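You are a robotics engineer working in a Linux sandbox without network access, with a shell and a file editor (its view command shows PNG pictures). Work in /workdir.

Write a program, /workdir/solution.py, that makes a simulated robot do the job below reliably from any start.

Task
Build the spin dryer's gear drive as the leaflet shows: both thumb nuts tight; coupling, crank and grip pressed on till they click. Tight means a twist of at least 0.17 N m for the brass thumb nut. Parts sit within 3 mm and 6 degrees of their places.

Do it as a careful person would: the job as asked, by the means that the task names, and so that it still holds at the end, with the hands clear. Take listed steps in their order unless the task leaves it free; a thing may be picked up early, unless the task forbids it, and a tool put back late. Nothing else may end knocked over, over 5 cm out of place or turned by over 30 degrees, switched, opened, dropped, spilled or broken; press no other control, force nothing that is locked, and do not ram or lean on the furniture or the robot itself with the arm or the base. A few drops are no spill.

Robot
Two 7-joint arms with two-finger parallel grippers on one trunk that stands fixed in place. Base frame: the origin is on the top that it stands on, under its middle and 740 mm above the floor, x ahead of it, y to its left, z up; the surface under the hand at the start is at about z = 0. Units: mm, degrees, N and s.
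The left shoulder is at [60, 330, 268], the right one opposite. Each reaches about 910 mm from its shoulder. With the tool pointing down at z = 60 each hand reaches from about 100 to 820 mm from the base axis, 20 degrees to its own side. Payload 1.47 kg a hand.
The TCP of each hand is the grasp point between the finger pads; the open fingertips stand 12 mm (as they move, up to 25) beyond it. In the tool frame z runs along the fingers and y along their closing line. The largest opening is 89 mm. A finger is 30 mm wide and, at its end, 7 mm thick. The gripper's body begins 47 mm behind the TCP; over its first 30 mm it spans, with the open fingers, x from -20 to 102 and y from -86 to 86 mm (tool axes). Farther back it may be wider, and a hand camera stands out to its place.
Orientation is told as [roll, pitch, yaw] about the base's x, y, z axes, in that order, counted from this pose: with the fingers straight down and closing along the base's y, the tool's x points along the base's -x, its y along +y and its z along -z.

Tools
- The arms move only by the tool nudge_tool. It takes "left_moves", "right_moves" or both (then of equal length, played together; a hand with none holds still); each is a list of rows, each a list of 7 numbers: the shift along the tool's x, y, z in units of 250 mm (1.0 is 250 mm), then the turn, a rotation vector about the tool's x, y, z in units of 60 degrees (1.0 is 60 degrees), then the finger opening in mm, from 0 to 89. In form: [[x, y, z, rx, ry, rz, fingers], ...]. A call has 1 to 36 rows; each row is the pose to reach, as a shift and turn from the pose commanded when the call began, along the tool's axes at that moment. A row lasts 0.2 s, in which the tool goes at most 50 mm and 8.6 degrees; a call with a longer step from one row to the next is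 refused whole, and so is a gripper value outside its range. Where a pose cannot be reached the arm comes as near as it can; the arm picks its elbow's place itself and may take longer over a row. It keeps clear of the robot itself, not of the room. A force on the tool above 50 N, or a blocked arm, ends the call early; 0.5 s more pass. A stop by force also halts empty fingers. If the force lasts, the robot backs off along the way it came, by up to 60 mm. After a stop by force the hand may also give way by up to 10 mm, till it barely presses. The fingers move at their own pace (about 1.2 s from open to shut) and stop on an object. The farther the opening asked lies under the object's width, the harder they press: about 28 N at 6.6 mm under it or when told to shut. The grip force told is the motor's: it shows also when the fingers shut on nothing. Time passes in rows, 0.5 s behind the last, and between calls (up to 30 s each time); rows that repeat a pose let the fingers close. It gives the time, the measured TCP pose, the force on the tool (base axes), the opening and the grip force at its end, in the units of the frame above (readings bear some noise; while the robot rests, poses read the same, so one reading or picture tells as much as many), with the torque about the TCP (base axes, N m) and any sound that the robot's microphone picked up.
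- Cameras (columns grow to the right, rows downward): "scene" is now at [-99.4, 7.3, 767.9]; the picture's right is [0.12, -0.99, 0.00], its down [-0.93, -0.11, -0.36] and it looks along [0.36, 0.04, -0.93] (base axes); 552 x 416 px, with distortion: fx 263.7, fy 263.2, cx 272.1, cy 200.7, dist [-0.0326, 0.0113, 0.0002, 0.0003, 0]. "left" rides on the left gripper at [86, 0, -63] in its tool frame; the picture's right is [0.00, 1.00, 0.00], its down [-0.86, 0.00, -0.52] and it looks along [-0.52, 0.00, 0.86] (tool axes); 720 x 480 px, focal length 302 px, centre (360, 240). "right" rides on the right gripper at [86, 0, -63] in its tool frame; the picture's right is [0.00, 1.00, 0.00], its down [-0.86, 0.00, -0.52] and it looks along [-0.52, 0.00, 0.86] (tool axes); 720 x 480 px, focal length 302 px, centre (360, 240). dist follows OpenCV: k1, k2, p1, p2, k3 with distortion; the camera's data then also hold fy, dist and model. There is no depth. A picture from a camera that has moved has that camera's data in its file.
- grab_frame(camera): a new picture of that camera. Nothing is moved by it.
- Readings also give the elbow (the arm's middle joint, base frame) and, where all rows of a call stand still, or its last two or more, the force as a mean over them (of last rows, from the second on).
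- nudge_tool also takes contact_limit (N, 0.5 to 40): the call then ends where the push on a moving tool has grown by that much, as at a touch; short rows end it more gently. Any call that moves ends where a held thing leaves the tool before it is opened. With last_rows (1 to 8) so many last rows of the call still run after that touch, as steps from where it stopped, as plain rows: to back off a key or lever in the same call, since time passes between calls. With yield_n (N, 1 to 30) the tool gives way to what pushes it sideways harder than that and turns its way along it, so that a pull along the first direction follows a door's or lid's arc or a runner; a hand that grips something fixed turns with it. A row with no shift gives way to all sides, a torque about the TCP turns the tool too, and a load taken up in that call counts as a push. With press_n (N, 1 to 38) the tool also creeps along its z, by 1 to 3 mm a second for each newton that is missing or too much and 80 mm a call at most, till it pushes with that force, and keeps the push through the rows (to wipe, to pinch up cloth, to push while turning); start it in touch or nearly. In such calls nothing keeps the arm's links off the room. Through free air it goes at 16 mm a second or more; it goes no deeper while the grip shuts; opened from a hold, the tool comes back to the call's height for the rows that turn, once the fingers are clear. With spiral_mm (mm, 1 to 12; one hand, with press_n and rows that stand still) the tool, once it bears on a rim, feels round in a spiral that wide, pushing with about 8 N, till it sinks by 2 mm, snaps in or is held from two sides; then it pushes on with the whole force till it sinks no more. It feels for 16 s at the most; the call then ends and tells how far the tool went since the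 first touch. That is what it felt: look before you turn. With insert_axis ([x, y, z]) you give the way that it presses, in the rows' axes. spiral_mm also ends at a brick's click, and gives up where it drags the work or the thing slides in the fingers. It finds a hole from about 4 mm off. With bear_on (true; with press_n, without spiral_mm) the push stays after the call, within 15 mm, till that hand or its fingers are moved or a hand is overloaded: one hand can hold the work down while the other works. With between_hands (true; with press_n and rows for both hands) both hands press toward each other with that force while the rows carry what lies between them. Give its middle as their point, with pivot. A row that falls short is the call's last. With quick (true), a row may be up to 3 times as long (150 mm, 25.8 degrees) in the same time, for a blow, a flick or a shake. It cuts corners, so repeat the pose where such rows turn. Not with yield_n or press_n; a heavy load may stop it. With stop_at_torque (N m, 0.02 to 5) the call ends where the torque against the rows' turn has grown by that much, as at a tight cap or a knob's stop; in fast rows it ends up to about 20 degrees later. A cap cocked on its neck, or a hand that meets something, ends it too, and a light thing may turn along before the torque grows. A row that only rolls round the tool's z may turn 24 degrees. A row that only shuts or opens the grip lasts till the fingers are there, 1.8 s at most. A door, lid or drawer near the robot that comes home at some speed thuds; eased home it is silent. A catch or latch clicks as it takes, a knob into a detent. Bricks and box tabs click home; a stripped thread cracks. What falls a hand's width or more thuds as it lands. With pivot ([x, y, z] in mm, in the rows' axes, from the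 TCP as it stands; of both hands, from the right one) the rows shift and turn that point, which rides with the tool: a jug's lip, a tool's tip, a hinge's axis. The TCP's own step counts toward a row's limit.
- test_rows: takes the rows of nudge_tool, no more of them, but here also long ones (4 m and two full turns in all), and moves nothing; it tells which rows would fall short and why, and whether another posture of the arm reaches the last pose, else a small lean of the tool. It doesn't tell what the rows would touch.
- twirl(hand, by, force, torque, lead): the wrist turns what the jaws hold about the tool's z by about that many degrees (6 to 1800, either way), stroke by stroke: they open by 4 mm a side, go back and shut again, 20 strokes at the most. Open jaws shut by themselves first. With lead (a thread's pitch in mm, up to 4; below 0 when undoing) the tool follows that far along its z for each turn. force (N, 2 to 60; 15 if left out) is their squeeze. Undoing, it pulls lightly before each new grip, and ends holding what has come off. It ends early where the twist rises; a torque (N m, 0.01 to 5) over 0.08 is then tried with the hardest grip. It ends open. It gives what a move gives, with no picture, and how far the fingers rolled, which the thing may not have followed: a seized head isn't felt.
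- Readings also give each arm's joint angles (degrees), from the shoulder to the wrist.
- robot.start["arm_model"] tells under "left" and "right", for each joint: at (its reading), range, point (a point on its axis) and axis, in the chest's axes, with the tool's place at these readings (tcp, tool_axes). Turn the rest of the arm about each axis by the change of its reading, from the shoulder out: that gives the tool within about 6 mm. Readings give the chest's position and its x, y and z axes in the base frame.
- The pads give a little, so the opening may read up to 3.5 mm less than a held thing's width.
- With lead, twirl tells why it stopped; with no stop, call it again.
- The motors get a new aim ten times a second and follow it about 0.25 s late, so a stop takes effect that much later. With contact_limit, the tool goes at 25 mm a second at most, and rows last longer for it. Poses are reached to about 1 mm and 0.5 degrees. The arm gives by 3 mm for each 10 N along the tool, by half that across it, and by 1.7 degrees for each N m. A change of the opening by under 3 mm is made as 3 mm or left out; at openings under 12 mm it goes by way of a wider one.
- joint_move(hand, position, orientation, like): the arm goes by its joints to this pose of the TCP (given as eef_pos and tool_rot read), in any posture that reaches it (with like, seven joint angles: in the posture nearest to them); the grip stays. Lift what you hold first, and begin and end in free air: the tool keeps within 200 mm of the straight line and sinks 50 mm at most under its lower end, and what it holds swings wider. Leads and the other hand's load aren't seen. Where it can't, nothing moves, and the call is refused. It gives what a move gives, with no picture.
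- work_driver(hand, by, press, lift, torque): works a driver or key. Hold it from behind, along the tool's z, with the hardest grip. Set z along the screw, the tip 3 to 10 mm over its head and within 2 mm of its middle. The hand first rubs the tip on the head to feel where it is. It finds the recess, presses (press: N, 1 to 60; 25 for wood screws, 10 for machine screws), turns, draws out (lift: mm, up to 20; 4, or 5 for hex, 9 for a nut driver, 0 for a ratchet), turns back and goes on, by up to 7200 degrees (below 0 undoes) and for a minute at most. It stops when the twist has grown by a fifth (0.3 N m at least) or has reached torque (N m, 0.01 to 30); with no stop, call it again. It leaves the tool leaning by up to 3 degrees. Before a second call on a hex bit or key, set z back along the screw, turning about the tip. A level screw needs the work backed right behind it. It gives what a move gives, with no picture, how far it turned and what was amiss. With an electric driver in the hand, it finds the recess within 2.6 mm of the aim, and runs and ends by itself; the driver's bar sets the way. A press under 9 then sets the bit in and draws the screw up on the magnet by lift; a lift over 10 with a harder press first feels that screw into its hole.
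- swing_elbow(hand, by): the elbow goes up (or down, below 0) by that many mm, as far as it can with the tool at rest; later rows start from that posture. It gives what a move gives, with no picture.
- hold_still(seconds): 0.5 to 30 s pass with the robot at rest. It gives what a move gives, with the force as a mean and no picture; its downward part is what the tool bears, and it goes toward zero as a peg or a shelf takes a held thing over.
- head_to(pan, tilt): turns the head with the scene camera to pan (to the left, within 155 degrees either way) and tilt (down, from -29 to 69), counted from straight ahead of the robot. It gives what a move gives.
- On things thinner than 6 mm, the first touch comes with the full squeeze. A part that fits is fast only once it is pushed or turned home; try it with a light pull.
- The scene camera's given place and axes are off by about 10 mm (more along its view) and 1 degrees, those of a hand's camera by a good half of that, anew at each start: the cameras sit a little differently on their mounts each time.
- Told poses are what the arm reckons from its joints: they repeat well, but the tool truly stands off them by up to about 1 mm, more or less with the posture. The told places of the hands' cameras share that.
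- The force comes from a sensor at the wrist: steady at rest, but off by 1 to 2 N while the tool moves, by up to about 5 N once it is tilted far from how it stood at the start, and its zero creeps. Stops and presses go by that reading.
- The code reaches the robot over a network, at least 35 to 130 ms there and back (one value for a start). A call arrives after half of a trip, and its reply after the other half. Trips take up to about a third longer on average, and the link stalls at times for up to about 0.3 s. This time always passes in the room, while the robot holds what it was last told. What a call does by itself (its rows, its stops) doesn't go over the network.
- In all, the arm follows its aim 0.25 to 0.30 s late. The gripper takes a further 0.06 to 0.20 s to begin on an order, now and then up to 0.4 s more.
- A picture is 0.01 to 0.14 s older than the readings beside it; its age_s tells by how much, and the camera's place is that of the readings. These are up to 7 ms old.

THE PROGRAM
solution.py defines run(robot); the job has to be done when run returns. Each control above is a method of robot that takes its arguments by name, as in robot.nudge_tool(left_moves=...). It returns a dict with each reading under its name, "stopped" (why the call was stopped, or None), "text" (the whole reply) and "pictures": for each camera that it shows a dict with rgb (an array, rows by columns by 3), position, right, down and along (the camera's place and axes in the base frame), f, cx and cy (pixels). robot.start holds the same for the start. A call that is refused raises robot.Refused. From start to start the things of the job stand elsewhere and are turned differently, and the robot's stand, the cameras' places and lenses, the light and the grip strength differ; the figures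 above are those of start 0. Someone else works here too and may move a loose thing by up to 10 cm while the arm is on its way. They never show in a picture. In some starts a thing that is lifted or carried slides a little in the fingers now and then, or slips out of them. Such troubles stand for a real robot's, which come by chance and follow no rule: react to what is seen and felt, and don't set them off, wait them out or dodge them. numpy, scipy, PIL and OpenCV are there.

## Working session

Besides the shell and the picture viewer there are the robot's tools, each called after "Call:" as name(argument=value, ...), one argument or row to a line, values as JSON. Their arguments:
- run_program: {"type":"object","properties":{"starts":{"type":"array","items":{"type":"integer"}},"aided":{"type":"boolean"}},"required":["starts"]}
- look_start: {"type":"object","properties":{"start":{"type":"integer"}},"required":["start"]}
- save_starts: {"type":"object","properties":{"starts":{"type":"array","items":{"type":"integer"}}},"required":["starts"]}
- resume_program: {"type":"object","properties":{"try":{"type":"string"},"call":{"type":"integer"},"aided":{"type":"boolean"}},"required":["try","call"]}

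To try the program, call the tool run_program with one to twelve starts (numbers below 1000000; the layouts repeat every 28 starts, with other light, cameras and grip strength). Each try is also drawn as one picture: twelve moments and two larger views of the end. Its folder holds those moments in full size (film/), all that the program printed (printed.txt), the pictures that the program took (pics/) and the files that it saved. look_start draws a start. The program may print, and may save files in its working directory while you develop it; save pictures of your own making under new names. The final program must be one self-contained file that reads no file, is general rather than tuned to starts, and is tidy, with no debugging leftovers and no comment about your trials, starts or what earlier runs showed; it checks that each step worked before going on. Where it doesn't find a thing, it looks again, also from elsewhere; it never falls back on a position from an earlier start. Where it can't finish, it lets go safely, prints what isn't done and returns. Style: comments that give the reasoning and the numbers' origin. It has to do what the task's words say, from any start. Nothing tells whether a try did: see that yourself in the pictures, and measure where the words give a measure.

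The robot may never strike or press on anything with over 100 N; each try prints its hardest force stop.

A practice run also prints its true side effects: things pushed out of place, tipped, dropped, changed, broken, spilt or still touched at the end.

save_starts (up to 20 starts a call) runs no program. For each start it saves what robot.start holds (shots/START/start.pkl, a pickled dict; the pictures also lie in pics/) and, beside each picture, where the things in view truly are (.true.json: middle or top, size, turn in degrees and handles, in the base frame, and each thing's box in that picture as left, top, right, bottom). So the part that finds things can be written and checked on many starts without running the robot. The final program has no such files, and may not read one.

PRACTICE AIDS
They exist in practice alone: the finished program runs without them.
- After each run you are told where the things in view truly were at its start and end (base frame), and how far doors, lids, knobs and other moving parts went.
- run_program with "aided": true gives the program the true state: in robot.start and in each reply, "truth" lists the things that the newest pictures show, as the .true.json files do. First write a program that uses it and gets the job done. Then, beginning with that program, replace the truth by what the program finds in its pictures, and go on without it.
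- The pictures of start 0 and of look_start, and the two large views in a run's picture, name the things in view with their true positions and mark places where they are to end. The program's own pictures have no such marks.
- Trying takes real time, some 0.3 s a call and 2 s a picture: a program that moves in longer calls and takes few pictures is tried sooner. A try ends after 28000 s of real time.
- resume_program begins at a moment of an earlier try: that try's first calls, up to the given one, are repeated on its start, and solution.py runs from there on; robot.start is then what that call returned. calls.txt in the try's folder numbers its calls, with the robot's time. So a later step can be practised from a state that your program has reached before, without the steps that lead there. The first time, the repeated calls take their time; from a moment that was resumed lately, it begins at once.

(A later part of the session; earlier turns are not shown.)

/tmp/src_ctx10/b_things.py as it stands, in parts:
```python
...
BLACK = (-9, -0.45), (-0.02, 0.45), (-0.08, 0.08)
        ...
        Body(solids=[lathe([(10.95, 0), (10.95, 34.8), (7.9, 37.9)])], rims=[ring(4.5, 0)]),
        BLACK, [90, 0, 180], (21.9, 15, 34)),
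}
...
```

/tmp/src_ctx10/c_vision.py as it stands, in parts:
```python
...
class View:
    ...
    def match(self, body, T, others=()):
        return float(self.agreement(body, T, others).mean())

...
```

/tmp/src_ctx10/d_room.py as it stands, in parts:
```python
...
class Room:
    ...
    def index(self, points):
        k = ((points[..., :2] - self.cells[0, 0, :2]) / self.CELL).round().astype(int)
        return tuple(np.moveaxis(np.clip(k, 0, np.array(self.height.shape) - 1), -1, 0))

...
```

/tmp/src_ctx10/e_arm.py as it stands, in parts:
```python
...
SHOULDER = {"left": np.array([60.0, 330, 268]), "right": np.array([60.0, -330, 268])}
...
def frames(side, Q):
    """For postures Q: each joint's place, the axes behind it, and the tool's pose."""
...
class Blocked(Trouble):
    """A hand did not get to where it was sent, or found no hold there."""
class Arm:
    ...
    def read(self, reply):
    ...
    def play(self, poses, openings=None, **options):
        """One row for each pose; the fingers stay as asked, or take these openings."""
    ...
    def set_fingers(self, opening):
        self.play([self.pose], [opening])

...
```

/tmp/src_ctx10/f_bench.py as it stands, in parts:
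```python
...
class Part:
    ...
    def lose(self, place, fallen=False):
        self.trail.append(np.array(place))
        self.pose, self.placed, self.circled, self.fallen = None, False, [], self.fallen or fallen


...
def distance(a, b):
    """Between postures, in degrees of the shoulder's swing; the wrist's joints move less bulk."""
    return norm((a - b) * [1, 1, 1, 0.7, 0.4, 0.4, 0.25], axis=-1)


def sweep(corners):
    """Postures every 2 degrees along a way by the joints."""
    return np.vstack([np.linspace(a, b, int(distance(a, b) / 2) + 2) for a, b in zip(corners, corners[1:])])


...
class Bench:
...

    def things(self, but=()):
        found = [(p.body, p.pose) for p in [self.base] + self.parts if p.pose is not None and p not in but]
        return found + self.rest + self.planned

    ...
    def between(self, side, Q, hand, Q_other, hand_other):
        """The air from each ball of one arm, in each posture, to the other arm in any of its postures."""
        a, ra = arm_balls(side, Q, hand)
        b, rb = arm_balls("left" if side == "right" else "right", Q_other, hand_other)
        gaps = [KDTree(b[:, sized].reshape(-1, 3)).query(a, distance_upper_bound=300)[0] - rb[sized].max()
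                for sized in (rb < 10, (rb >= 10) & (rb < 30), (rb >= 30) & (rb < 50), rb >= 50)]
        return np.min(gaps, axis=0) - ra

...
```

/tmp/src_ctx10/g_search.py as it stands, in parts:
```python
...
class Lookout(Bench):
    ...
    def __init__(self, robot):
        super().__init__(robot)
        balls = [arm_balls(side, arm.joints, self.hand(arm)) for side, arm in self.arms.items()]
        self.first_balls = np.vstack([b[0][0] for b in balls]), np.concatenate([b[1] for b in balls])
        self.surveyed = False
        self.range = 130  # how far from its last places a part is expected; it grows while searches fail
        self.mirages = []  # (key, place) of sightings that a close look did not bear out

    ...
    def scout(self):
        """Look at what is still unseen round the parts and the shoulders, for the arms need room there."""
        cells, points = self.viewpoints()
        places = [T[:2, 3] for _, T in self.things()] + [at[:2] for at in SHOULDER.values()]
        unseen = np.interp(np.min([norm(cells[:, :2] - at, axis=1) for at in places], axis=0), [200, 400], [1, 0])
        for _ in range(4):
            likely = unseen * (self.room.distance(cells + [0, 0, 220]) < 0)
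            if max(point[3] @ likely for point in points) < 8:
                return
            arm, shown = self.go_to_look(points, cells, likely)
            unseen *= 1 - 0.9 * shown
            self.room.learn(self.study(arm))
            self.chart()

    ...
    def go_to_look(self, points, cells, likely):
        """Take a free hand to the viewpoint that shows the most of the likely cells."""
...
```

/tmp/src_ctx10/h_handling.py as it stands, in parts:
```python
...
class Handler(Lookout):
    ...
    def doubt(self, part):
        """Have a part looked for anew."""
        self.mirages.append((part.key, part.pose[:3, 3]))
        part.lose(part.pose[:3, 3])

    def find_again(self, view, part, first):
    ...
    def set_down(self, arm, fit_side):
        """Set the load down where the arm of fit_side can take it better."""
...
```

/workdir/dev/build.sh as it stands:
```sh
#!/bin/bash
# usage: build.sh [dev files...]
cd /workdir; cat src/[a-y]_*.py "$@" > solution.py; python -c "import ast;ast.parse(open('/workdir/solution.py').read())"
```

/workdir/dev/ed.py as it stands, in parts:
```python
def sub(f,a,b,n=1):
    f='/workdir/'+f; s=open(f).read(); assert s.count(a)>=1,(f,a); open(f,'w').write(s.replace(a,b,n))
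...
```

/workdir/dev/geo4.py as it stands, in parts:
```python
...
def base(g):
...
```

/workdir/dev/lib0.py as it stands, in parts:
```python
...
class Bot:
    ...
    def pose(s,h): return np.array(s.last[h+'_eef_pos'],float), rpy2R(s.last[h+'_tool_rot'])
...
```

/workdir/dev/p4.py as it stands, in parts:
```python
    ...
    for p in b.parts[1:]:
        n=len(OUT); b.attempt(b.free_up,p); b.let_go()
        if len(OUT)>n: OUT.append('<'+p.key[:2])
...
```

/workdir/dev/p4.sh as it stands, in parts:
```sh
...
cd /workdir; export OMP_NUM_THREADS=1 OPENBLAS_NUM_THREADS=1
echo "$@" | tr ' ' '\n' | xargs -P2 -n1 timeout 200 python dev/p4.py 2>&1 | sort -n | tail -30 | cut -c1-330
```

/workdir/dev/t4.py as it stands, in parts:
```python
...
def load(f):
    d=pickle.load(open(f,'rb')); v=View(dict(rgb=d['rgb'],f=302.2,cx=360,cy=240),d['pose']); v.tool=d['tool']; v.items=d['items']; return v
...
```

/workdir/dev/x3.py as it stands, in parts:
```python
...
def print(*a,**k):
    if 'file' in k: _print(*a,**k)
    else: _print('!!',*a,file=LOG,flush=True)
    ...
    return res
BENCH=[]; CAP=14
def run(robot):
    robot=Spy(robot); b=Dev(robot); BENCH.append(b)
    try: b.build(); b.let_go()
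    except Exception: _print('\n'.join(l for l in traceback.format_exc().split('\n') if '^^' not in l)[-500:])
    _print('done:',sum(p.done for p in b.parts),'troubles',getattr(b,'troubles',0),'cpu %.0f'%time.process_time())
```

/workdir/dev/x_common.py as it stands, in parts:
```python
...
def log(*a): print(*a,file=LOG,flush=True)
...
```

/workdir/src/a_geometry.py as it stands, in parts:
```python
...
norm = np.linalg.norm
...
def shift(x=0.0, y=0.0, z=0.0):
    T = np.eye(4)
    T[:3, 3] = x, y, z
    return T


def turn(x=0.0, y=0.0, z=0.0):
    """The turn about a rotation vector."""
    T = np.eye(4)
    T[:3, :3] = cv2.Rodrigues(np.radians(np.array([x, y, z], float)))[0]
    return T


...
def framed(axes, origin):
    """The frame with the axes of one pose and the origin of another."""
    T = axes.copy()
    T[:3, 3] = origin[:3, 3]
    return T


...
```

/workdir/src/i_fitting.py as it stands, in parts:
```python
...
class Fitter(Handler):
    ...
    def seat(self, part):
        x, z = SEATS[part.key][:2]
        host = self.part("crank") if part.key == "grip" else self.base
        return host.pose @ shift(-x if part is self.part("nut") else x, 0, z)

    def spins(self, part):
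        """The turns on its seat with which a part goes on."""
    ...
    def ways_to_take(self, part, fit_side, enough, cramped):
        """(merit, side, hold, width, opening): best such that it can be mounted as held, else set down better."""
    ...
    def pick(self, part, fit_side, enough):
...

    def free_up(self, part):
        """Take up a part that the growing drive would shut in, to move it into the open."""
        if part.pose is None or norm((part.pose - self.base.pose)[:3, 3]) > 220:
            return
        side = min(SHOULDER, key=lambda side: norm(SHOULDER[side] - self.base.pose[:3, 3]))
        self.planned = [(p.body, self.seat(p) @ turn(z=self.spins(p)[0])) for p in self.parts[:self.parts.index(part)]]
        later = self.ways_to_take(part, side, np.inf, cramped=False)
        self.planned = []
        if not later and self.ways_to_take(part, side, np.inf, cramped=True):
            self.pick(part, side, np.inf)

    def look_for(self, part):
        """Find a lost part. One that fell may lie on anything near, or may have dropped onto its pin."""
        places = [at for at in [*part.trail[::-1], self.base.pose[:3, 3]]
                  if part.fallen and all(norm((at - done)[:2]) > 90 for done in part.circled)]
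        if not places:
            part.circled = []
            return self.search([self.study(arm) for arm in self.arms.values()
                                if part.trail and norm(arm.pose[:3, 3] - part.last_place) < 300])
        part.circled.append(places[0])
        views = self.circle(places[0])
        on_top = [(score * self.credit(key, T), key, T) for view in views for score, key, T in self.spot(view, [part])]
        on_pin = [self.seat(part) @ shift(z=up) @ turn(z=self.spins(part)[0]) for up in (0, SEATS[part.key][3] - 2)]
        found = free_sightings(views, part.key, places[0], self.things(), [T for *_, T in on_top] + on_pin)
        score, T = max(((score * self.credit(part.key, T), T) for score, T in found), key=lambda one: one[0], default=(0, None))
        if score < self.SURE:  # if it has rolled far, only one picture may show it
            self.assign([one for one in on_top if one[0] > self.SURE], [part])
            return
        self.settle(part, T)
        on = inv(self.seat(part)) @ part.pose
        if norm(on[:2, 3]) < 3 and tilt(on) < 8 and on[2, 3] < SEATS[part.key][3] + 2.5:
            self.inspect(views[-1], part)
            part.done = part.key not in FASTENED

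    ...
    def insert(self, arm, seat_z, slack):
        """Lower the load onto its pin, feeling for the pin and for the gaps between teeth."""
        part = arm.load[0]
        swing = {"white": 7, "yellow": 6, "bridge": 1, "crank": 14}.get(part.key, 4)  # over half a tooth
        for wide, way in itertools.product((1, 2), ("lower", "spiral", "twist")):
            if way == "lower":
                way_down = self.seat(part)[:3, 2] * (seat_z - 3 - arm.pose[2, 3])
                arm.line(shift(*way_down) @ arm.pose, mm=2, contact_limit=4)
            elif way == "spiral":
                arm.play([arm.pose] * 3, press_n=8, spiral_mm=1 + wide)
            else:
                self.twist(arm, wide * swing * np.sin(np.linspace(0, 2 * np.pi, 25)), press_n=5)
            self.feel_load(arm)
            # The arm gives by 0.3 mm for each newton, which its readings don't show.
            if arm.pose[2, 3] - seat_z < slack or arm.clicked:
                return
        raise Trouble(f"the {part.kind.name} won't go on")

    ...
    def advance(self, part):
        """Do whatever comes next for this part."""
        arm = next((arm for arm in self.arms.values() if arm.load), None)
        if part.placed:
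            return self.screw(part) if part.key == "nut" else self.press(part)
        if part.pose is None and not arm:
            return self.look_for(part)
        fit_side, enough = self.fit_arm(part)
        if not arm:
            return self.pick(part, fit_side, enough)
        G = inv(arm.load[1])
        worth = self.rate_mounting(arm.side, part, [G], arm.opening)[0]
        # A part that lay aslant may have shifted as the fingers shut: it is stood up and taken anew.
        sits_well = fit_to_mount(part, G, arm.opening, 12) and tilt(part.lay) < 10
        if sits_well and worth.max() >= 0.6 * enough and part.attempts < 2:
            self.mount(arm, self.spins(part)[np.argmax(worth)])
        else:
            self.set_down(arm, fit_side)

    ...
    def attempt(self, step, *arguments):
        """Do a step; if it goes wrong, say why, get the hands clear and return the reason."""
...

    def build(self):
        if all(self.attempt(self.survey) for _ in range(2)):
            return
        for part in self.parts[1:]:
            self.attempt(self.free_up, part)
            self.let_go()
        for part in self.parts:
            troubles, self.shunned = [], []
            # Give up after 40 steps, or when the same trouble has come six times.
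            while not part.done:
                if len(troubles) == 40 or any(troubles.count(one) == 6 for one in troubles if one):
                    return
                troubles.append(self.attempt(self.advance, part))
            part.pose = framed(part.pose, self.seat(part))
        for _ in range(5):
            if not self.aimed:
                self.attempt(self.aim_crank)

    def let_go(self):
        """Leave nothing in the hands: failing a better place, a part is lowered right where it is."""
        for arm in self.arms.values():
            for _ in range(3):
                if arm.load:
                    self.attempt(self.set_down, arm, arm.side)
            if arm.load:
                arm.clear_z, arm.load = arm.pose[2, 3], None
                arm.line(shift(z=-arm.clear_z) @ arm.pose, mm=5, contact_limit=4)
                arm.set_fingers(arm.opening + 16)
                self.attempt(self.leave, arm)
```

View /workdir/dev/v.png

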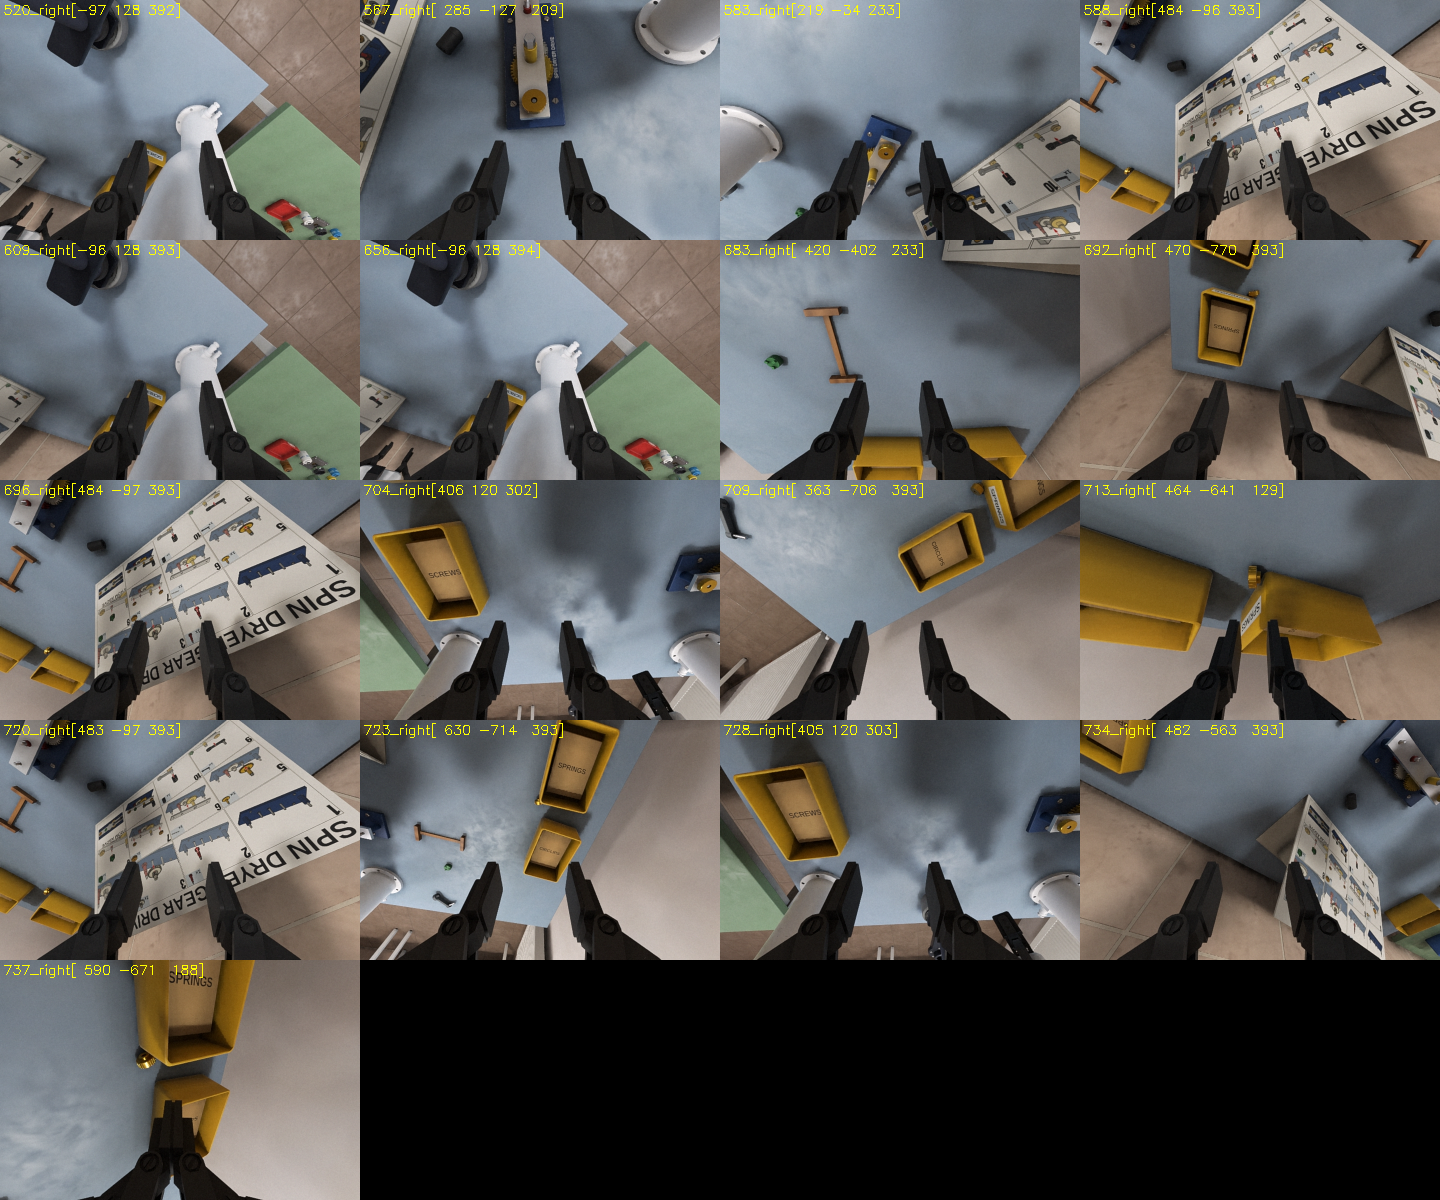

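```bash
cd /workdir && python - <<'EOF'
import glob,re,numpy as np
good=[];bad=[]
for f in glob.glob('runs/03[69]_*/log.txt')+glob.glob('runs/035_*/log.txt'):
    for l in open(f):
        m=re.match(r'  FREE (\w+) ([\d.]+).*TRUTH (unseen|d\[([^\]]*)\])',l)
        if m:
            d=999 if m[3]=='unseen' else np.linalg.norm([float(x) for x in m[4].split()])
            (good if d<12 else bad).append((float(m[2]),m[1][:2]+f[6:8]))
print(len(good),sorted(good)[:40]); print(len(bad),sorted(bad)[::-1][:20])
EOF
sed -n 160,215p runs/039_start122/log.txt | grep -v grab_ | cut -c1-330
```

```text
181 [(0.24, 'nu36'), (0.27, 'nu36'), (0.28, 'gr39'), (0.28, 'nu36'), (0.31, 'nu36'), (0.31, 'ye36'), (0.32, 'nu36'), (0.35, 'pi36'), (0.37, 'cr35'), (0.37, 'ye35'), (0.38, 'cr36'), (0.38, 'wh35'), (0.4, 'nu36'), (0.4, 'wh36'), (0.43, 'nu35'), (0.44, 'br36'), (0.44, 'nu36'), (0.44, 'nu36'), (0.44, 'pi35'), (0.45, 'cr36'), (0.46, 'br35'), (0.46, 'nu35'), (0.46, 'nu36'), (0.46, 'pi36'), (0.47, 'cr36'), (0.47, 'nu35'), (0.47, 'nu36'), (0.47, 'pi35'), (0.47, 'pi36'), (0.47, 'pi36'), (0.48, 'pi36'), (0.5, 'br36'), (0.5, 'nu36'), (0.52, 'co36'), (0.52, 'nu36'), (0.52, 'pi35'), (0.52, 'pi36'), (0.53, 'pi36'), (0.53, 'pi36'), (0.53, 'wh36')]
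13 [(0.81, 'ye35'), (0.81, 'sp36'), (0.69, 'nu35'), (0.66, 'br35'), (0.58, 'ye35'), (0.54, 'br35'), (0.46, 'ye35'), (0.42, 'br35'), (0.29, 'br35'), (0.28, 'nu36'), (0.27, 'nu36'), (0.21, 'nu36'), (0.04, 'wh35')]
  seen bridge [ 252.  -289.7   14. ] y-95.7 t0.0 d [0.1 0.2] m0.69 TRUTH d[-0.   0.3 -0.5] y-96.0 t0 z[14.0, 21.0]
#113 nudge l3[-1.1 0.4 0.3 0.1 -0.3 0 48] contact_limit=8 | t231 252.3 -289.9 40.8 / 0.1 0.3 84.3 F -0.1 -0.2 0.1 Tz 0.01 w 46.8 0.1   
#114 nudge l1[0 0 0 0 0 0 0] | t232 251.7 -289.8 40.7 / -0.3 0.3 84.3 F 0 1.1 2.1 Tz -0.01 w 31.9 28.2   
#116 nudge l7[0 0 -12 0 0 0 0] contact_limit=15 | t235 251.5 -289.6 52 / -0.3 0.3 84.3 F 0 -0.3 -1.4 Tz 0.01 w 31.9 28.0   
#117 nudge l7[0.2 -0.2 -68.4 0 0 0 0] | t237 251.3 -290.3 120.8 / -0.3 0.3 84.3 F 0.1 -0.3 -1.2 Tz 0.0 w 31.9 28.3   
  held [-0.3  0.1 26.5] m0.68 TRUTH d[ -0.5   0.3 -80.5] y-96.0 t0 z[94.0, 101.0]
MOUNT bridge spin 0 rate 20.1
#118 joint hand=left | t239 255.6 -163.3 161.9 / -0.6 0.1 83 F 0.1 -0.4 -0.9 Tz 0.0 w 31.9 27.9 q 65 15 4 109 -2 55 -27  
#119 joint hand=left | t240 228.9 -11.9 151.4 / -0.2 0.3 82.5 F 0.2 -0.5 -1.4 Tz 0.01 w 31.9 27.8 q 61 -11 3 142 1 48 -34  
#120 nudge l13[0.7 -45.3 27.8 0.1 0 0.3 0] contact_limit=6 | t244 274 -19.1 123.6 / -0.2 0.3 81.9 F 0.1 -0.2 -1.2 Tz 0.0 w 31.9 28.3   
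  load [-0.3  0.  27.7] [ 0.   0.3 -0. ] m0.70 TRUTH d[-0.1 -0.3 -0.6] y-98.0 t0 z[97.0, 104.0]
  base [229.5 -13.3  -0.2] y-97.9 t0.0 m0.53 pinion:-5(0.80) white:5(0.18) yellow:-16(0.14)
#122 nudge l11[0.8 44.9 -1.2 0.1 -0.3 -0.3 0] contact_limit=6 | t248 229 -13.2 124.8 / -0.2 -0.2 82 F -0.1 -0.4 -1.3 Tz 0.0 w 31.9 28.1   
#123 nudge l7[0.3 -0.4 9.2 0.1 0.2 -0.2 0] contact_limit=6 | t250 230.3 -14 115.2 / -0.2 0.3 82.5 F 0 -0.1 -1.1 Tz 0.0 w 31.9 27.4   
  insert to z 72.1
#124 nudge l26[-0.2 0.2 46.1 0 0 0 0] contact_limit=4 | t253 230 -14.3 101 / -0.2 0.2 82.5 F -0.1 -0.1 0.1 Tz 0.02 w 31.9 27.0  STOP row 10 (left hand): touch 
#125 nudge l3[0 0 0 0 0 0 0] press_n=8 spiral_mm=2 | t270 230.6 -15.5 99.4 / -0.7 -0.2 83.7 F 0.7 1.1 6.3 Tz -0.02 w 31.9 27.7   the left tool went since the first touch: [0.3, -0.9, -1.4]
#126 nudge l25[0 0 0 0 0 0 0] press_n=5 | t276 230.6 -15.4 99.4 / -0.2 -0.2 82.6 F 0.1 0.1 3.2 Tz 0.03 w 31.9 28.0   
#127 nudge l18[0.1 0.1 30.3 0 0 0 0] contact_limit=4 | t277 230.6 -15.4 99.2 / -0.2 -0.1 82.5 F -0.1 0 0.8 Tz 0.02 w 31.9 27.9  STOP row 2 (left hand): touch 
#128 nudge l3[0 0 0 0 0 0 0] press_n=8 spiral_mm=3 | t286 228.2 -13.6 80.7 / -0.5 -1.8 82.8 F -0.5 -1 1.4 Tz -0.04 w 31.9 27.5  STOP row 3 (left hand): it sank and bears again, or is held from two sides the left tool went since the first touch: [-2.0, 1.7, -18.4]
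#129 nudge l25[0 0 0 0 0 0 0] press_n=5 | t292 228.6 -14.2 78.4 / -0.5 -1.1 82.1 F 0.9 -1.8 2.4 Tz -0.21 w 31.9 27.2   
!! the silver bridge plate won't go on
#130 nudge l7[-0.7 -0.3 -73 0 0 0 0] | t294 228.2 -15.7 149.7 / -0.4 -1.7 82.5 F 0.1 -0.2 -1 Tz 0.01 w 31.9 27.7   
MOUNT bridge spin 0 rate 20.6
#131 joint hand=left | t295 229.2 -13.6 152.1 / -0.4 -0.2 82.5 F -0.2 -0.3 -1.1 Tz 0.0 w 31.9 27.7 q 62 -11 2 142 0 49 -34  
#132 nudge l13[0.3 -45 27.6 -0.1 0.2 0.3 0] contact_limit=6 | t298 273.8 -19.7 124.8 / -0.3 0.2 82 F -0.1 -0.3 -0.9 Tz 0.0 w 31.9 28.2   
  load [-0.5  0.1 26.8] [-0.  -3.1  0. ] m0.66 TRUTH d[-0.2  0.5 -0.6] y-98.0 t3 z[93.0, 112.0]
  base [229.4 -13.2  -0.2] y-97.9 t0.0 m0.54 pinion:-3(0.58) white:9(0.19) yellow:-12(0.30)
#134 nudge l11[-1.2 44.9 0.9 0 2.9 -0.2 0] contact_limit=6 | t302 229.6 -12.2 123.7 / 0 3 82.1 F 0.3 -0.1 -1.1 Tz 0.0 w 31.9 27.9   
#135 nudge l7[-0.3 0.1 9 0.3 0.1 -0.1 0] contact_limit=6 | t304 229.8 -12.6 115.2 / -0.5 3 82.1 F 0.1 -0.1 -0.8 Tz 0.02 w 31.9 27.7   
  insert to z 71.2
#136 nudge l26[-2.5 0.4 46.9 0 0 0 0] contact_limit=4 | t308 229.2 -12.7 89.4 / -0.5 3 82.1 F -0.1 -0.2 -0.8 Tz 0.01 w 31.9 28.1  STOP row 15 (left hand): touch 
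#137 nudge l3[0 0 0 0 0 0 0] press_n=8 spiral_mm=2 | t326 229.3 -12.9 70.4 / -0.5 3 81.3 F 2.5 3.2 6.5 Tz 0.22 w 31.9 28.4   the left tool went since the first touch: [-0.2, -0.1, -0.9]
  gap -0.8 side [-0.5 -0.3]
#138 nudge l1[0 0 0 0 0 0 39.9] | t328 229.2 -12.8 70.4 / -0.5 3 81.4 F 0.3 -0.3 0.2 Tz 0.01 w 39.1 0.0   
#139 nudge l8[2.1 -0.4 -81.7 0 0 0 39.9] | t330 227.6 -10.3 149.1 / -0.5 3.1 81.4 F -0.1 -0.1 0.3 Tz 0.0 w 39.1 0.2   
  base [229.6 -13.4  -0. ] y-97.9 t0.0 m0.54 pinion:-3(0.41) white:9(0.14) yellow:-12(0.27)
  INSPECT bridge [ 0.5 -0.3  2.5] y-0.5 t0.0 m0.77 TRUTH d[0.2 0.2 1.6] y-98.0 t0 z[45.0, 52.0]
TAKE nut right [ 0.  -0.  31.6] lean 25 rate 19.4 cpu 55
#141 nudge r1[0 0 0 0 0 0 40.8] | t334 -17.4 -92.4 350.1 / 0.1 -0.2 18.2 F 0.1 -0.3 -0.1 Tz 0.0 w 40.8 0.2   
#142 joint hand=left | t337 382.6 261.7 149.8 / 0.1 0 138.2 F 0.1 -0.5 0.2 Tz 0.0 w 39.1 0.1 q 12 -21 0 152 0 50 -30  
#143 joint hand=right | t338 86.7 -82 279.1 / 0 0.2 -6 F 0.1 -0.4 -0.2 Tz -0.01 w 40.8 0.0 q 83 -47 0 146 0 80 -91  
#144 joint hand=right | t340 241.2 -50.9 212.9 / -2.3 -14.4 -36.5 F -0.2 -0.1 -0.3 Tz -0.01 w 40.8 0.0 q 65 -22 0 141 -15 67 -71  
#145 joint hand=right | t341 378.5 -92.2 108.8 / -0.4 -25.1 -59.9 F -0.1 0.1 0.1 Tz -0.01 w 40.8 0.0 q 53 3 -5 135 -30 54 -52  
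  seen nut [ 390.1 -105.9    0. ] y0.2 t0.0 d [3.2 1.4] m0.70 TRUTH d[-0.9  2.1 -0.5] y70.0 t0 z[0.0, 13.0]
#147 nudge r18[16.7 3.7 77.4 -0.4 0.1 0 40.8] contact_limit=8 | t346 390.6 -105.5 32.7 / 0.4 -25.1 -60.1 F 0 -0.1 0 Tz -0.01 w 40.8 0.0   
  seen nut [ 390.3 -105.9    0. ] y0.0 t0.0 d [ 0.1 -0. ] m0.63 TRUTH d[-0.7  2.1 -0.5] y70.0 t0 z[0.0, 13.0]
#149 nudge r3[0.3 -0.5 1 0.3 0.1 -0.1 40.8] contact_limit=8 | t347 390.1 -106.6 31.6 / 0 -24.8 -59.9 F -0.1 -0.2 0.3 Tz 0.0 w 40.8 0.1   
#150 nudge r1[0 0 0 0 0 0 0] | t348 390.1 -106.5 31.6 / 0 -24.7 -59.9 F -0.2 -0.1 0.4 Tz 0.0 w 24.7 27.8   
```

```bash
cd /workdir && cat dev/x5.py | cut -c1-260; grep -n -v "^#" runs/039_start125/log.txt | awk -F: '$1>545' | cut -c1-170 | head -40
```

```text
# lets parts fall on purpose, to practise the recovery
CAP=60
class Dev(Dev):
    def __init__(s,robot):
        super().__init__(robot); s.rng=np.random.default_rng(int(robot.start['pictures']['scene']['rgb'].sum())%100000)
        s.stage={p:s.rng.choice(['rise','mid','mid','over','entry','no']) for p in s.parts}
    def fumble(s,arm,stage):
        if arm.load and s.stage[arm.load[0]]==stage:
            s.stage[arm.load[0]]='no'; log('FUMBLE',arm.load[0].key,stage,arm.pose[:3,3].round())
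            arm.set_fingers(arm.opening+8); arm.set_fingers(0); raise Blocked('the held thing left the tool')
    def follow(s,arm,route):
        s.fumble(arm,'rise')
        if arm.load and s.stage[arm.load[0]]=='mid':
            k=s.rng.integers(1,len(route)); super().follow(arm,[*route[:k],route[k-1]+(route[k]-route[k-1])*s.rng.uniform(.2,.9)]); s.fumble(arm,'mid')
        super().follow(arm,route); s.fumble(arm,'over')
    def regard_load(s,arm,view):
        s.fumble(arm,'entry'); return super().regard_load(arm,view)
566:DRAG grip
573:  seen grip [ 159.8 -390.5   10.9] y-77.3 t90.0 d [0.2 2.8] m0.83 TRUTH d[-0.7 -0.6 -0.1] y-167.0 t90 z[0.0, 22.0]
579:CIRCLE [ 175. -406.   21.]
586:  FREE grip 0.74 [ 128.8 -398.4   10.9] y-77.9 t89.4 on base [ 172.8 -171.6   11.1] y12.6 t89.4 TRUTH d[1.2 1.1 0.1] y-76.0 t90 z[-2.0, 24.0] 2s
587:TAKE grip right [17.2 -6.6 42.8] lean 47 rate 6.4 cpu 129
592:  seen grip [ 165.  -390.6   11.4] y101.5 t90.6 d [36.2  7.8] m0.72 TRUTH d[0.5 0.2 0.1] y-76.0 t90 z[-2.0, 24.0]
593:!! the black crank grip lies otherwise than it seemed
618:DRAG grip
627:  seen grip [ 162.1 -391.4   11.4] y102.1 t90.6 d [-2.9 -0.9] m0.82 TRUTH d[-2.3 -0.9  0.1] y-76.0 t90 z[-2.0, 24.0]
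633:CIRCLE [ 182. -395.   21.]
641:  FREE grip 0.83 [ 171.1 -388.7   11. ] y-76.3 t90.0 on base [ 162.8 -129.4   11.1] y14.2 t90.0 TRUTH d[-0.3  0.8 -0. ] y-76.0 t90 z[-2.0, 24.0] 2s
665:DRAG grip
674:  seen grip [ 169.3 -390.1   11. ] y-75.8 t90.0 d [-1.8 -1.4] m0.84 TRUTH d[-2.1 -0.7 -0. ] y-76.0 t90 z[-2.0, 24.0]
680:CIRCLE [ 188. -393.   21.]
688:  FREE grip 0.72 [ 138.6 -392.4   10.9] y93.9 t89.1 on base [ 166.7 -161.9   11.1] y-175.6 t89.1 TRUTH d[1.5 0.8 0.2] y-86.0 t90 z[-2.0, 24.0] 2s
689:TAKE grip right [ 5.5 17.7 41.6] lean 54 rate 17.6 cpu 201
694:  seen grip [ 175.3 -390.3   11.5] y-86.2 t90.9 d [36.7  2. ] m0.72 TRUTH d[0.4 0.5 0.2] y-86.0 t90 z[-2.0, 24.0]
695:!! the black crank grip lies otherwise than it seemed
722:DRAG grip
728:  seen grip [ 175.1 -391.1   11.5] y-86.1 t90.9 d [-0.2 -0.7] m0.80 TRUTH d[ 0.2 -0.3  0.2] y-86.0 t90 z[-2.0, 24.0]
734:CIRCLE [ 190. -401.   21.]
739:!! there is no room to look from several sides
740:CIRCLE [ 302. -227.   -0.]
749:  FREE grip 0.28 [ 179.8 -389.6   10.9] y-87.8 t90.0 on base [ 163.6 -120.7   11.1] y2.7 t90.0 TRUTH d[-1.1 -0.3 -0.1] y-88.0 t90 z[-2.0, 24.0] 4s
750:TAKE grip right [ 0.  18.6 14.5] lean 132 rate 3.8 cpu 240
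755:  seen grip [ 181.1 -389.1   10.9] y-88.1 t90.0 d [1.3 0.5] m0.68 TRUTH d[ 0.2  0.3 -0.1] y-88.0 t90 z[-2.0, 24.0]
758:  seen grip [ 180.7 -389.2   10.9] y-85.3 t90.0 d [-0.4 -0.1] m0.52 TRUTH d[-0.2 -0.7 -0.1] y-88.0 t90 z[-2.0, 24.0]
764:  held [23.1  0.4  3.5] m0.45 TRUTH d[-26.3  -1.8 -71. ] y-86.0 t90 z[69.0, 95.0]
765:SETDOWN grip left
771:  load [22.8  0.3  4.3] [-0.  -5.9 -0. ] m0.55 TRUTH d[-0.2  0.2  2.2] y-72.0 t90 z[18.0, 44.0]
776:TAKE grip left [ 0.1 19.2 41.6] lean 55 rate 20.5 cpu 245
784:  seen grip [271.9 -30.2  11. ] y-72.2 t90.0 d [ 1.9 -0.2] m0.86 TRUTH d[-0.2 -0.1 -0. ] y-69.0 t89 z[-3.0, 25.0]
787:  seen grip [272.3 -30.   11. ] y-71.6 t90.0 d [0.4 0.3] m0.80 TRUTH d[ 0.3  0.  -0. ] y-69.0 t89 z[-3.0, 25.0]
793:  held [-24.4  -0.1  40. ] m0.76 TRUTH d[ 22.    7.2 -74. ] y-69.0 t89 z[70.0, 99.0]
794:SETDOWN grip left
799:  load [-19.4  -0.1  46.2] [-0.1 13.7  0.1] m0.91 TRUTH d[ 2.3  2.1 -1. ] y-144.0 t1 z[20.0, 59.0]
804:TAKE grip right [ 0.   0.  40.5] lean 0 rate 25.4 cpu 249
810:  seen grip [355.3 114.2   0. ] y145.7 t0.0 d [-4.7 -5.8] m0.95 TRUTH d[ 0.3  0.2 -0.1] y-144.0 t0 z[0.0, 38.0]
813:  seen grip [354.8 114.1   0. ] y146.7 t0.0 d [-0.5 -0.1] m0.84 TRUTH d[-0.2  0.1 -0.1] y-144.0 t0 z[0.0, 38.0]
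819:  held [ 0.4  0.1 40.1] m0.88 TRUTH d[ -0.5   0.6 -80. ] y-144.0 t0 z[80.0, 118.0]
```

```bash
cd /workdir && cat > /tmp/e2.py <<'EOF'
exec(open('dev/ed.py').read())
sub('src/b_things.py', '''        BLACK, [90, 0, 180], (21.9, 15, 34)),''', '''        BLACK, [90, 0, 180], (21.9, 15, 34), spare_holds=[(21.9, 2, 20, 0)]),''')
sub('src/i_fitting.py', '''itertools.product((1, 2), ("lower", "spiral", "twist"))''', '''itertools.product((1, 2, 1), ("lower", "spiral", "twist"))''')
between('src/i_fitting.py', '    def free_up(self, part):', '    def look_for(self, part):', '''    def gets_shut_in(self, part, side):
        """Whether a part can be taken now, but not once the drive has grown beside it."""
        if part.pose is None or norm((part.pose - self.base.pose)[:3, 3]) > 220:
            return False
        self.planned = [(p.body, self.seat(p) @ turn(z=self.spins(p)[0])) for p in self.parts[:self.parts.index(part)]]
        later = self.ways_to_take(part, side, np.inf, cramped=False)
        self.planned = []
        return not later and bool(self.ways_to_take(part, side, np.inf, cramped=True))

    def move_out(self, part, side):
        """Do whatever comes next to get a part into the open."""
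        if self.loaded_arm():
            self.set_down(self.loaded_arm(), side)
        elif part.pose is None:
            self.look_for(part)
        else:
            self.pick(part, side, np.inf)

''')
sub('src/i_fitting.py', '''        arm = next((arm for arm in self.arms.values() if arm.load), None)
        if part.placed:''', '''        arm = self.loaded_arm()
        if part.placed:''')
sub('src/f_bench.py', '''    def things(self, but=()):''', '''    def loaded_arm(self):
        return next((arm for arm in self.arms.values() if arm.load), None)

    def things(self, but=()):''')
between('src/i_fitting.py', '    def build(self):', '    def let_go(self):', '''    def persist(self, finished, most, step, *arguments):
        """Repeat a step till finished(), so many times at most, and not beyond ten alike troubles."""
        troubles, self.shunned = [], []
        while not finished() and len(troubles) < most and all(troubles.count(one) < 10 for one in troubles if one):
            troubles.append(self.attempt(step, *arguments))
        return finished()

    def build(self):
        if all(self.attempt(self.survey) for _ in range(2)):
            return
        near_side = min(SHOULDER, key=lambda side: norm(SHOULDER[side] - self.base.pose[:3, 3]))
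        for part in self.parts[1:]:
            if self.gets_shut_in(part, near_side):
                self.persist(lambda: part.stations and part.pose is not None, 12, self.move_out, part, near_side)
                self.let_go()
        for part in self.parts:
            # A part takes two to ten steps; one that has rolled into a corner, many more.
            if not self.persist(lambda: part.done, 80, self.advance, part):
                return
            part.pose = framed(part.pose, self.seat(part))
        self.persist(lambda: self.aimed, 5, self.aim_crank)

''')
sub('src/h_handling.py', '''        """Have a part looked for anew."""
        self.mirages.append((part.key, part.pose[:3, 3]))
        part.lose(part.pose[:3, 3])
''', '''        """Have a part looked for anew; after several false sightings the search goes on instead of starting over."""
        circled = part.circled if len(part.trail) > 2 else []
        self.mirages.append((part.key, part.pose[:3, 3]))
        part.lose(part.pose[:3, 3])
        part.circled = circled
''')
sub('src/g_search.py', '''        unseen = np.interp(np.min([norm(cells[:, :2] - at, axis=1) for at in places], axis=0), [200, 400], [1, 0])
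        for _ in range(4):
            likely = unseen * (self.room.distance(cells + [0, 0, 220]) < 0)
            if max(point[3] @ likely for point in points) < 8:
                return
            arm, shown = self.go_to_look(points, cells, likely)
            unseen *= 1 - 0.9 * shown
''', '''        near = np.interp(np.min([norm(cells[:, :2] - at, axis=1) for at in places], axis=0), [200, 400], [1, 0])
        for _ in range(4):
            likely = near * self.unscouted[self.room.index(cells)] * (self.room.distance(cells + [0, 0, 220]) < 0)
            if max(point[3] @ likely for point in points) < 8:
                return
            arm, shown = self.go_to_look(points, cells, likely)
            self.unscouted[self.room.index(cells)] *= 1 - 0.9 * shown
''')
sub('src/g_search.py', '''        self.surveyed = False
''', '''        self.surveyed = False
        self.unscouted = np.ones_like(self.room.height)  # falls for each cell that has been looked at for free room
''')
EOF
python /tmp/e2.py && dev/build.sh && python - <<'EOF'
s=open('/workdir/dev/p4.py').read()
s=s.replace("n=len(OUT); b.attempt(b.free_up,p); b.let_go()","n=len(OUT); side=min(SHOULDER,key=lambda s:norm(SHOULDER[s]-b.base.pose[:3,3]))\n        if b.gets_shut_in(p,side): b.persist(lambda:p.stations and p.pose is not None,12,b.move_out,p,side); b.let_go()")
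open('/workdir/dev/p4.py','w').write(s)
EOF
grep -n "stations" dev/mock.py | cut -c1-200; sed -i 's/timeout 200/timeout 400/' dev/p4.sh; dev/p4.sh 13 17 24 3 11 8
```

```text
12:    def put(s,arm,place): part,h=arm.load; s.come_over(arm,place@inv(h)); arm.go(place@inv(h)); part.pose=place if tilt(place)>60 else shift(*place[:2,3])@turn(z=heading(place[:,0])); arm.load=None
3 |pi l26/25 l19 M17 |wh l25/45 l20 M18 |sp r10 M11 |ye r26/25 r23 M24 |br l26 M20 |nu l26 M10 s168 |nu l14 M14 s168 |co l11/25 l14 M23 |cr l19/90 r19/41 r21 M26 |gr l24/104 l19/55 l25 M18 53s
8 |pi r16 M16 |wh r21/25 r18 M18 |sp r12 M8 |ye r17 M19 |br r17 M18 |nu r13/25 r14 M13 s168 |nu r15 M12 s168 |co r19 M19 |cr r26/55 r17 M20 |gr l4/27 r14 M23 37s
11 |pi r14 M16 |wh l24 M19 |sp l19 M15 |ye r19 M18 |br r14 M16 |nu l24/45 r14 M13 s168 |nu r11 M11 s168 |co r11 M17 |cr r13/48 r14 M19 |gr r3/62 r19 M23 34s
13 |pi r15 M13 |wh r15 M15 |sp l19 M15 |ye l26 M26 |br r14 M16 |nu r22/25 r15 M13 s168 |nu r13/25 r13 M8 s168 |co l24 M26 |cr r26/55 r15 M19 |gr DRAGr[35.  0.] r18/125 l20/55 r15 M25 55s
17 l1/12 <co |pi r15 M11 |wh r24/25 r17 M12 |sp l12 M15 |ye r17 M14 |br r14 M12 |nu r11 M10 s168 |nu r12 M8 s168 |co r13 M13 |cr r26/69 r21 M15 |gr r22/55 r16 M20 43s
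24 r11/104 <gr |pi r23 M16 |wh r26/25 r19 M18 |sp l26 M9 |ye r24 M21 |br l25/25 l26 M20 |nu r16 M14 s168 |nu l15 M16 s168 |co l23 M25 |cr r15/55 l16 M25 |gr r26/62 r26 M26 51s
```

```bash
cd /workdir && cat > dev/x6.py <<'EOF'

# lets parts fall on purpose while the hand moves, to practise the recovery
CAP=80
class Dev(Dev):
    def __init__(s,robot):
        super().__init__(robot); s.rng=np.random.default_rng(int(robot.start['pictures']['scene']['rgb'].sum())%100000)
        s.stage={p:s.rng.random()<.75 for p in s.parts}
    def follow(s,arm,route):
        if arm.load and s.stage[arm.load[0]]:
            P=frames(arm.side,sweep(route))[2][:,:3,3]; run=np.r_[0,np.cumsum(norm(np.diff(P,axis=0),axis=1))]
            if run[-1]>100:
                s.stage[arm.load[0]]=False; step=s.rng.uniform(25,48); at=np.arange(step,run[-1],step)[:20]
                k=s.rng.integers(1,max(len(at)-1,2)); at=at[:k+3]
                poses=[framed(arm.pose,shift(*[np.interp(a,run,P[:,i]) for i in range(3)])) for a in at]
                log('FUMBLE',arm.load[0].key,'throw',poses[min(k,len(at)-1)][:3,3].round(),round(step*5))
                arm.play(poses,[0 if i<k else arm.opening+10 for i in range(len(at))]); arm.set_fingers(arm.asked); arm.set_fingers(0); raise Blocked('the held thing left the tool')
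        super().follow(arm,route)
EOF
sed -i 's/BENCH=\[\]; CAP=14/BENCH=[]; CAP=45/' dev/x3.py; dev/build.sh dev/x_common.py dev/x3.py dev/x6.py; rm -rf runs/02[5-9]_*
```

```text
(no output)
```

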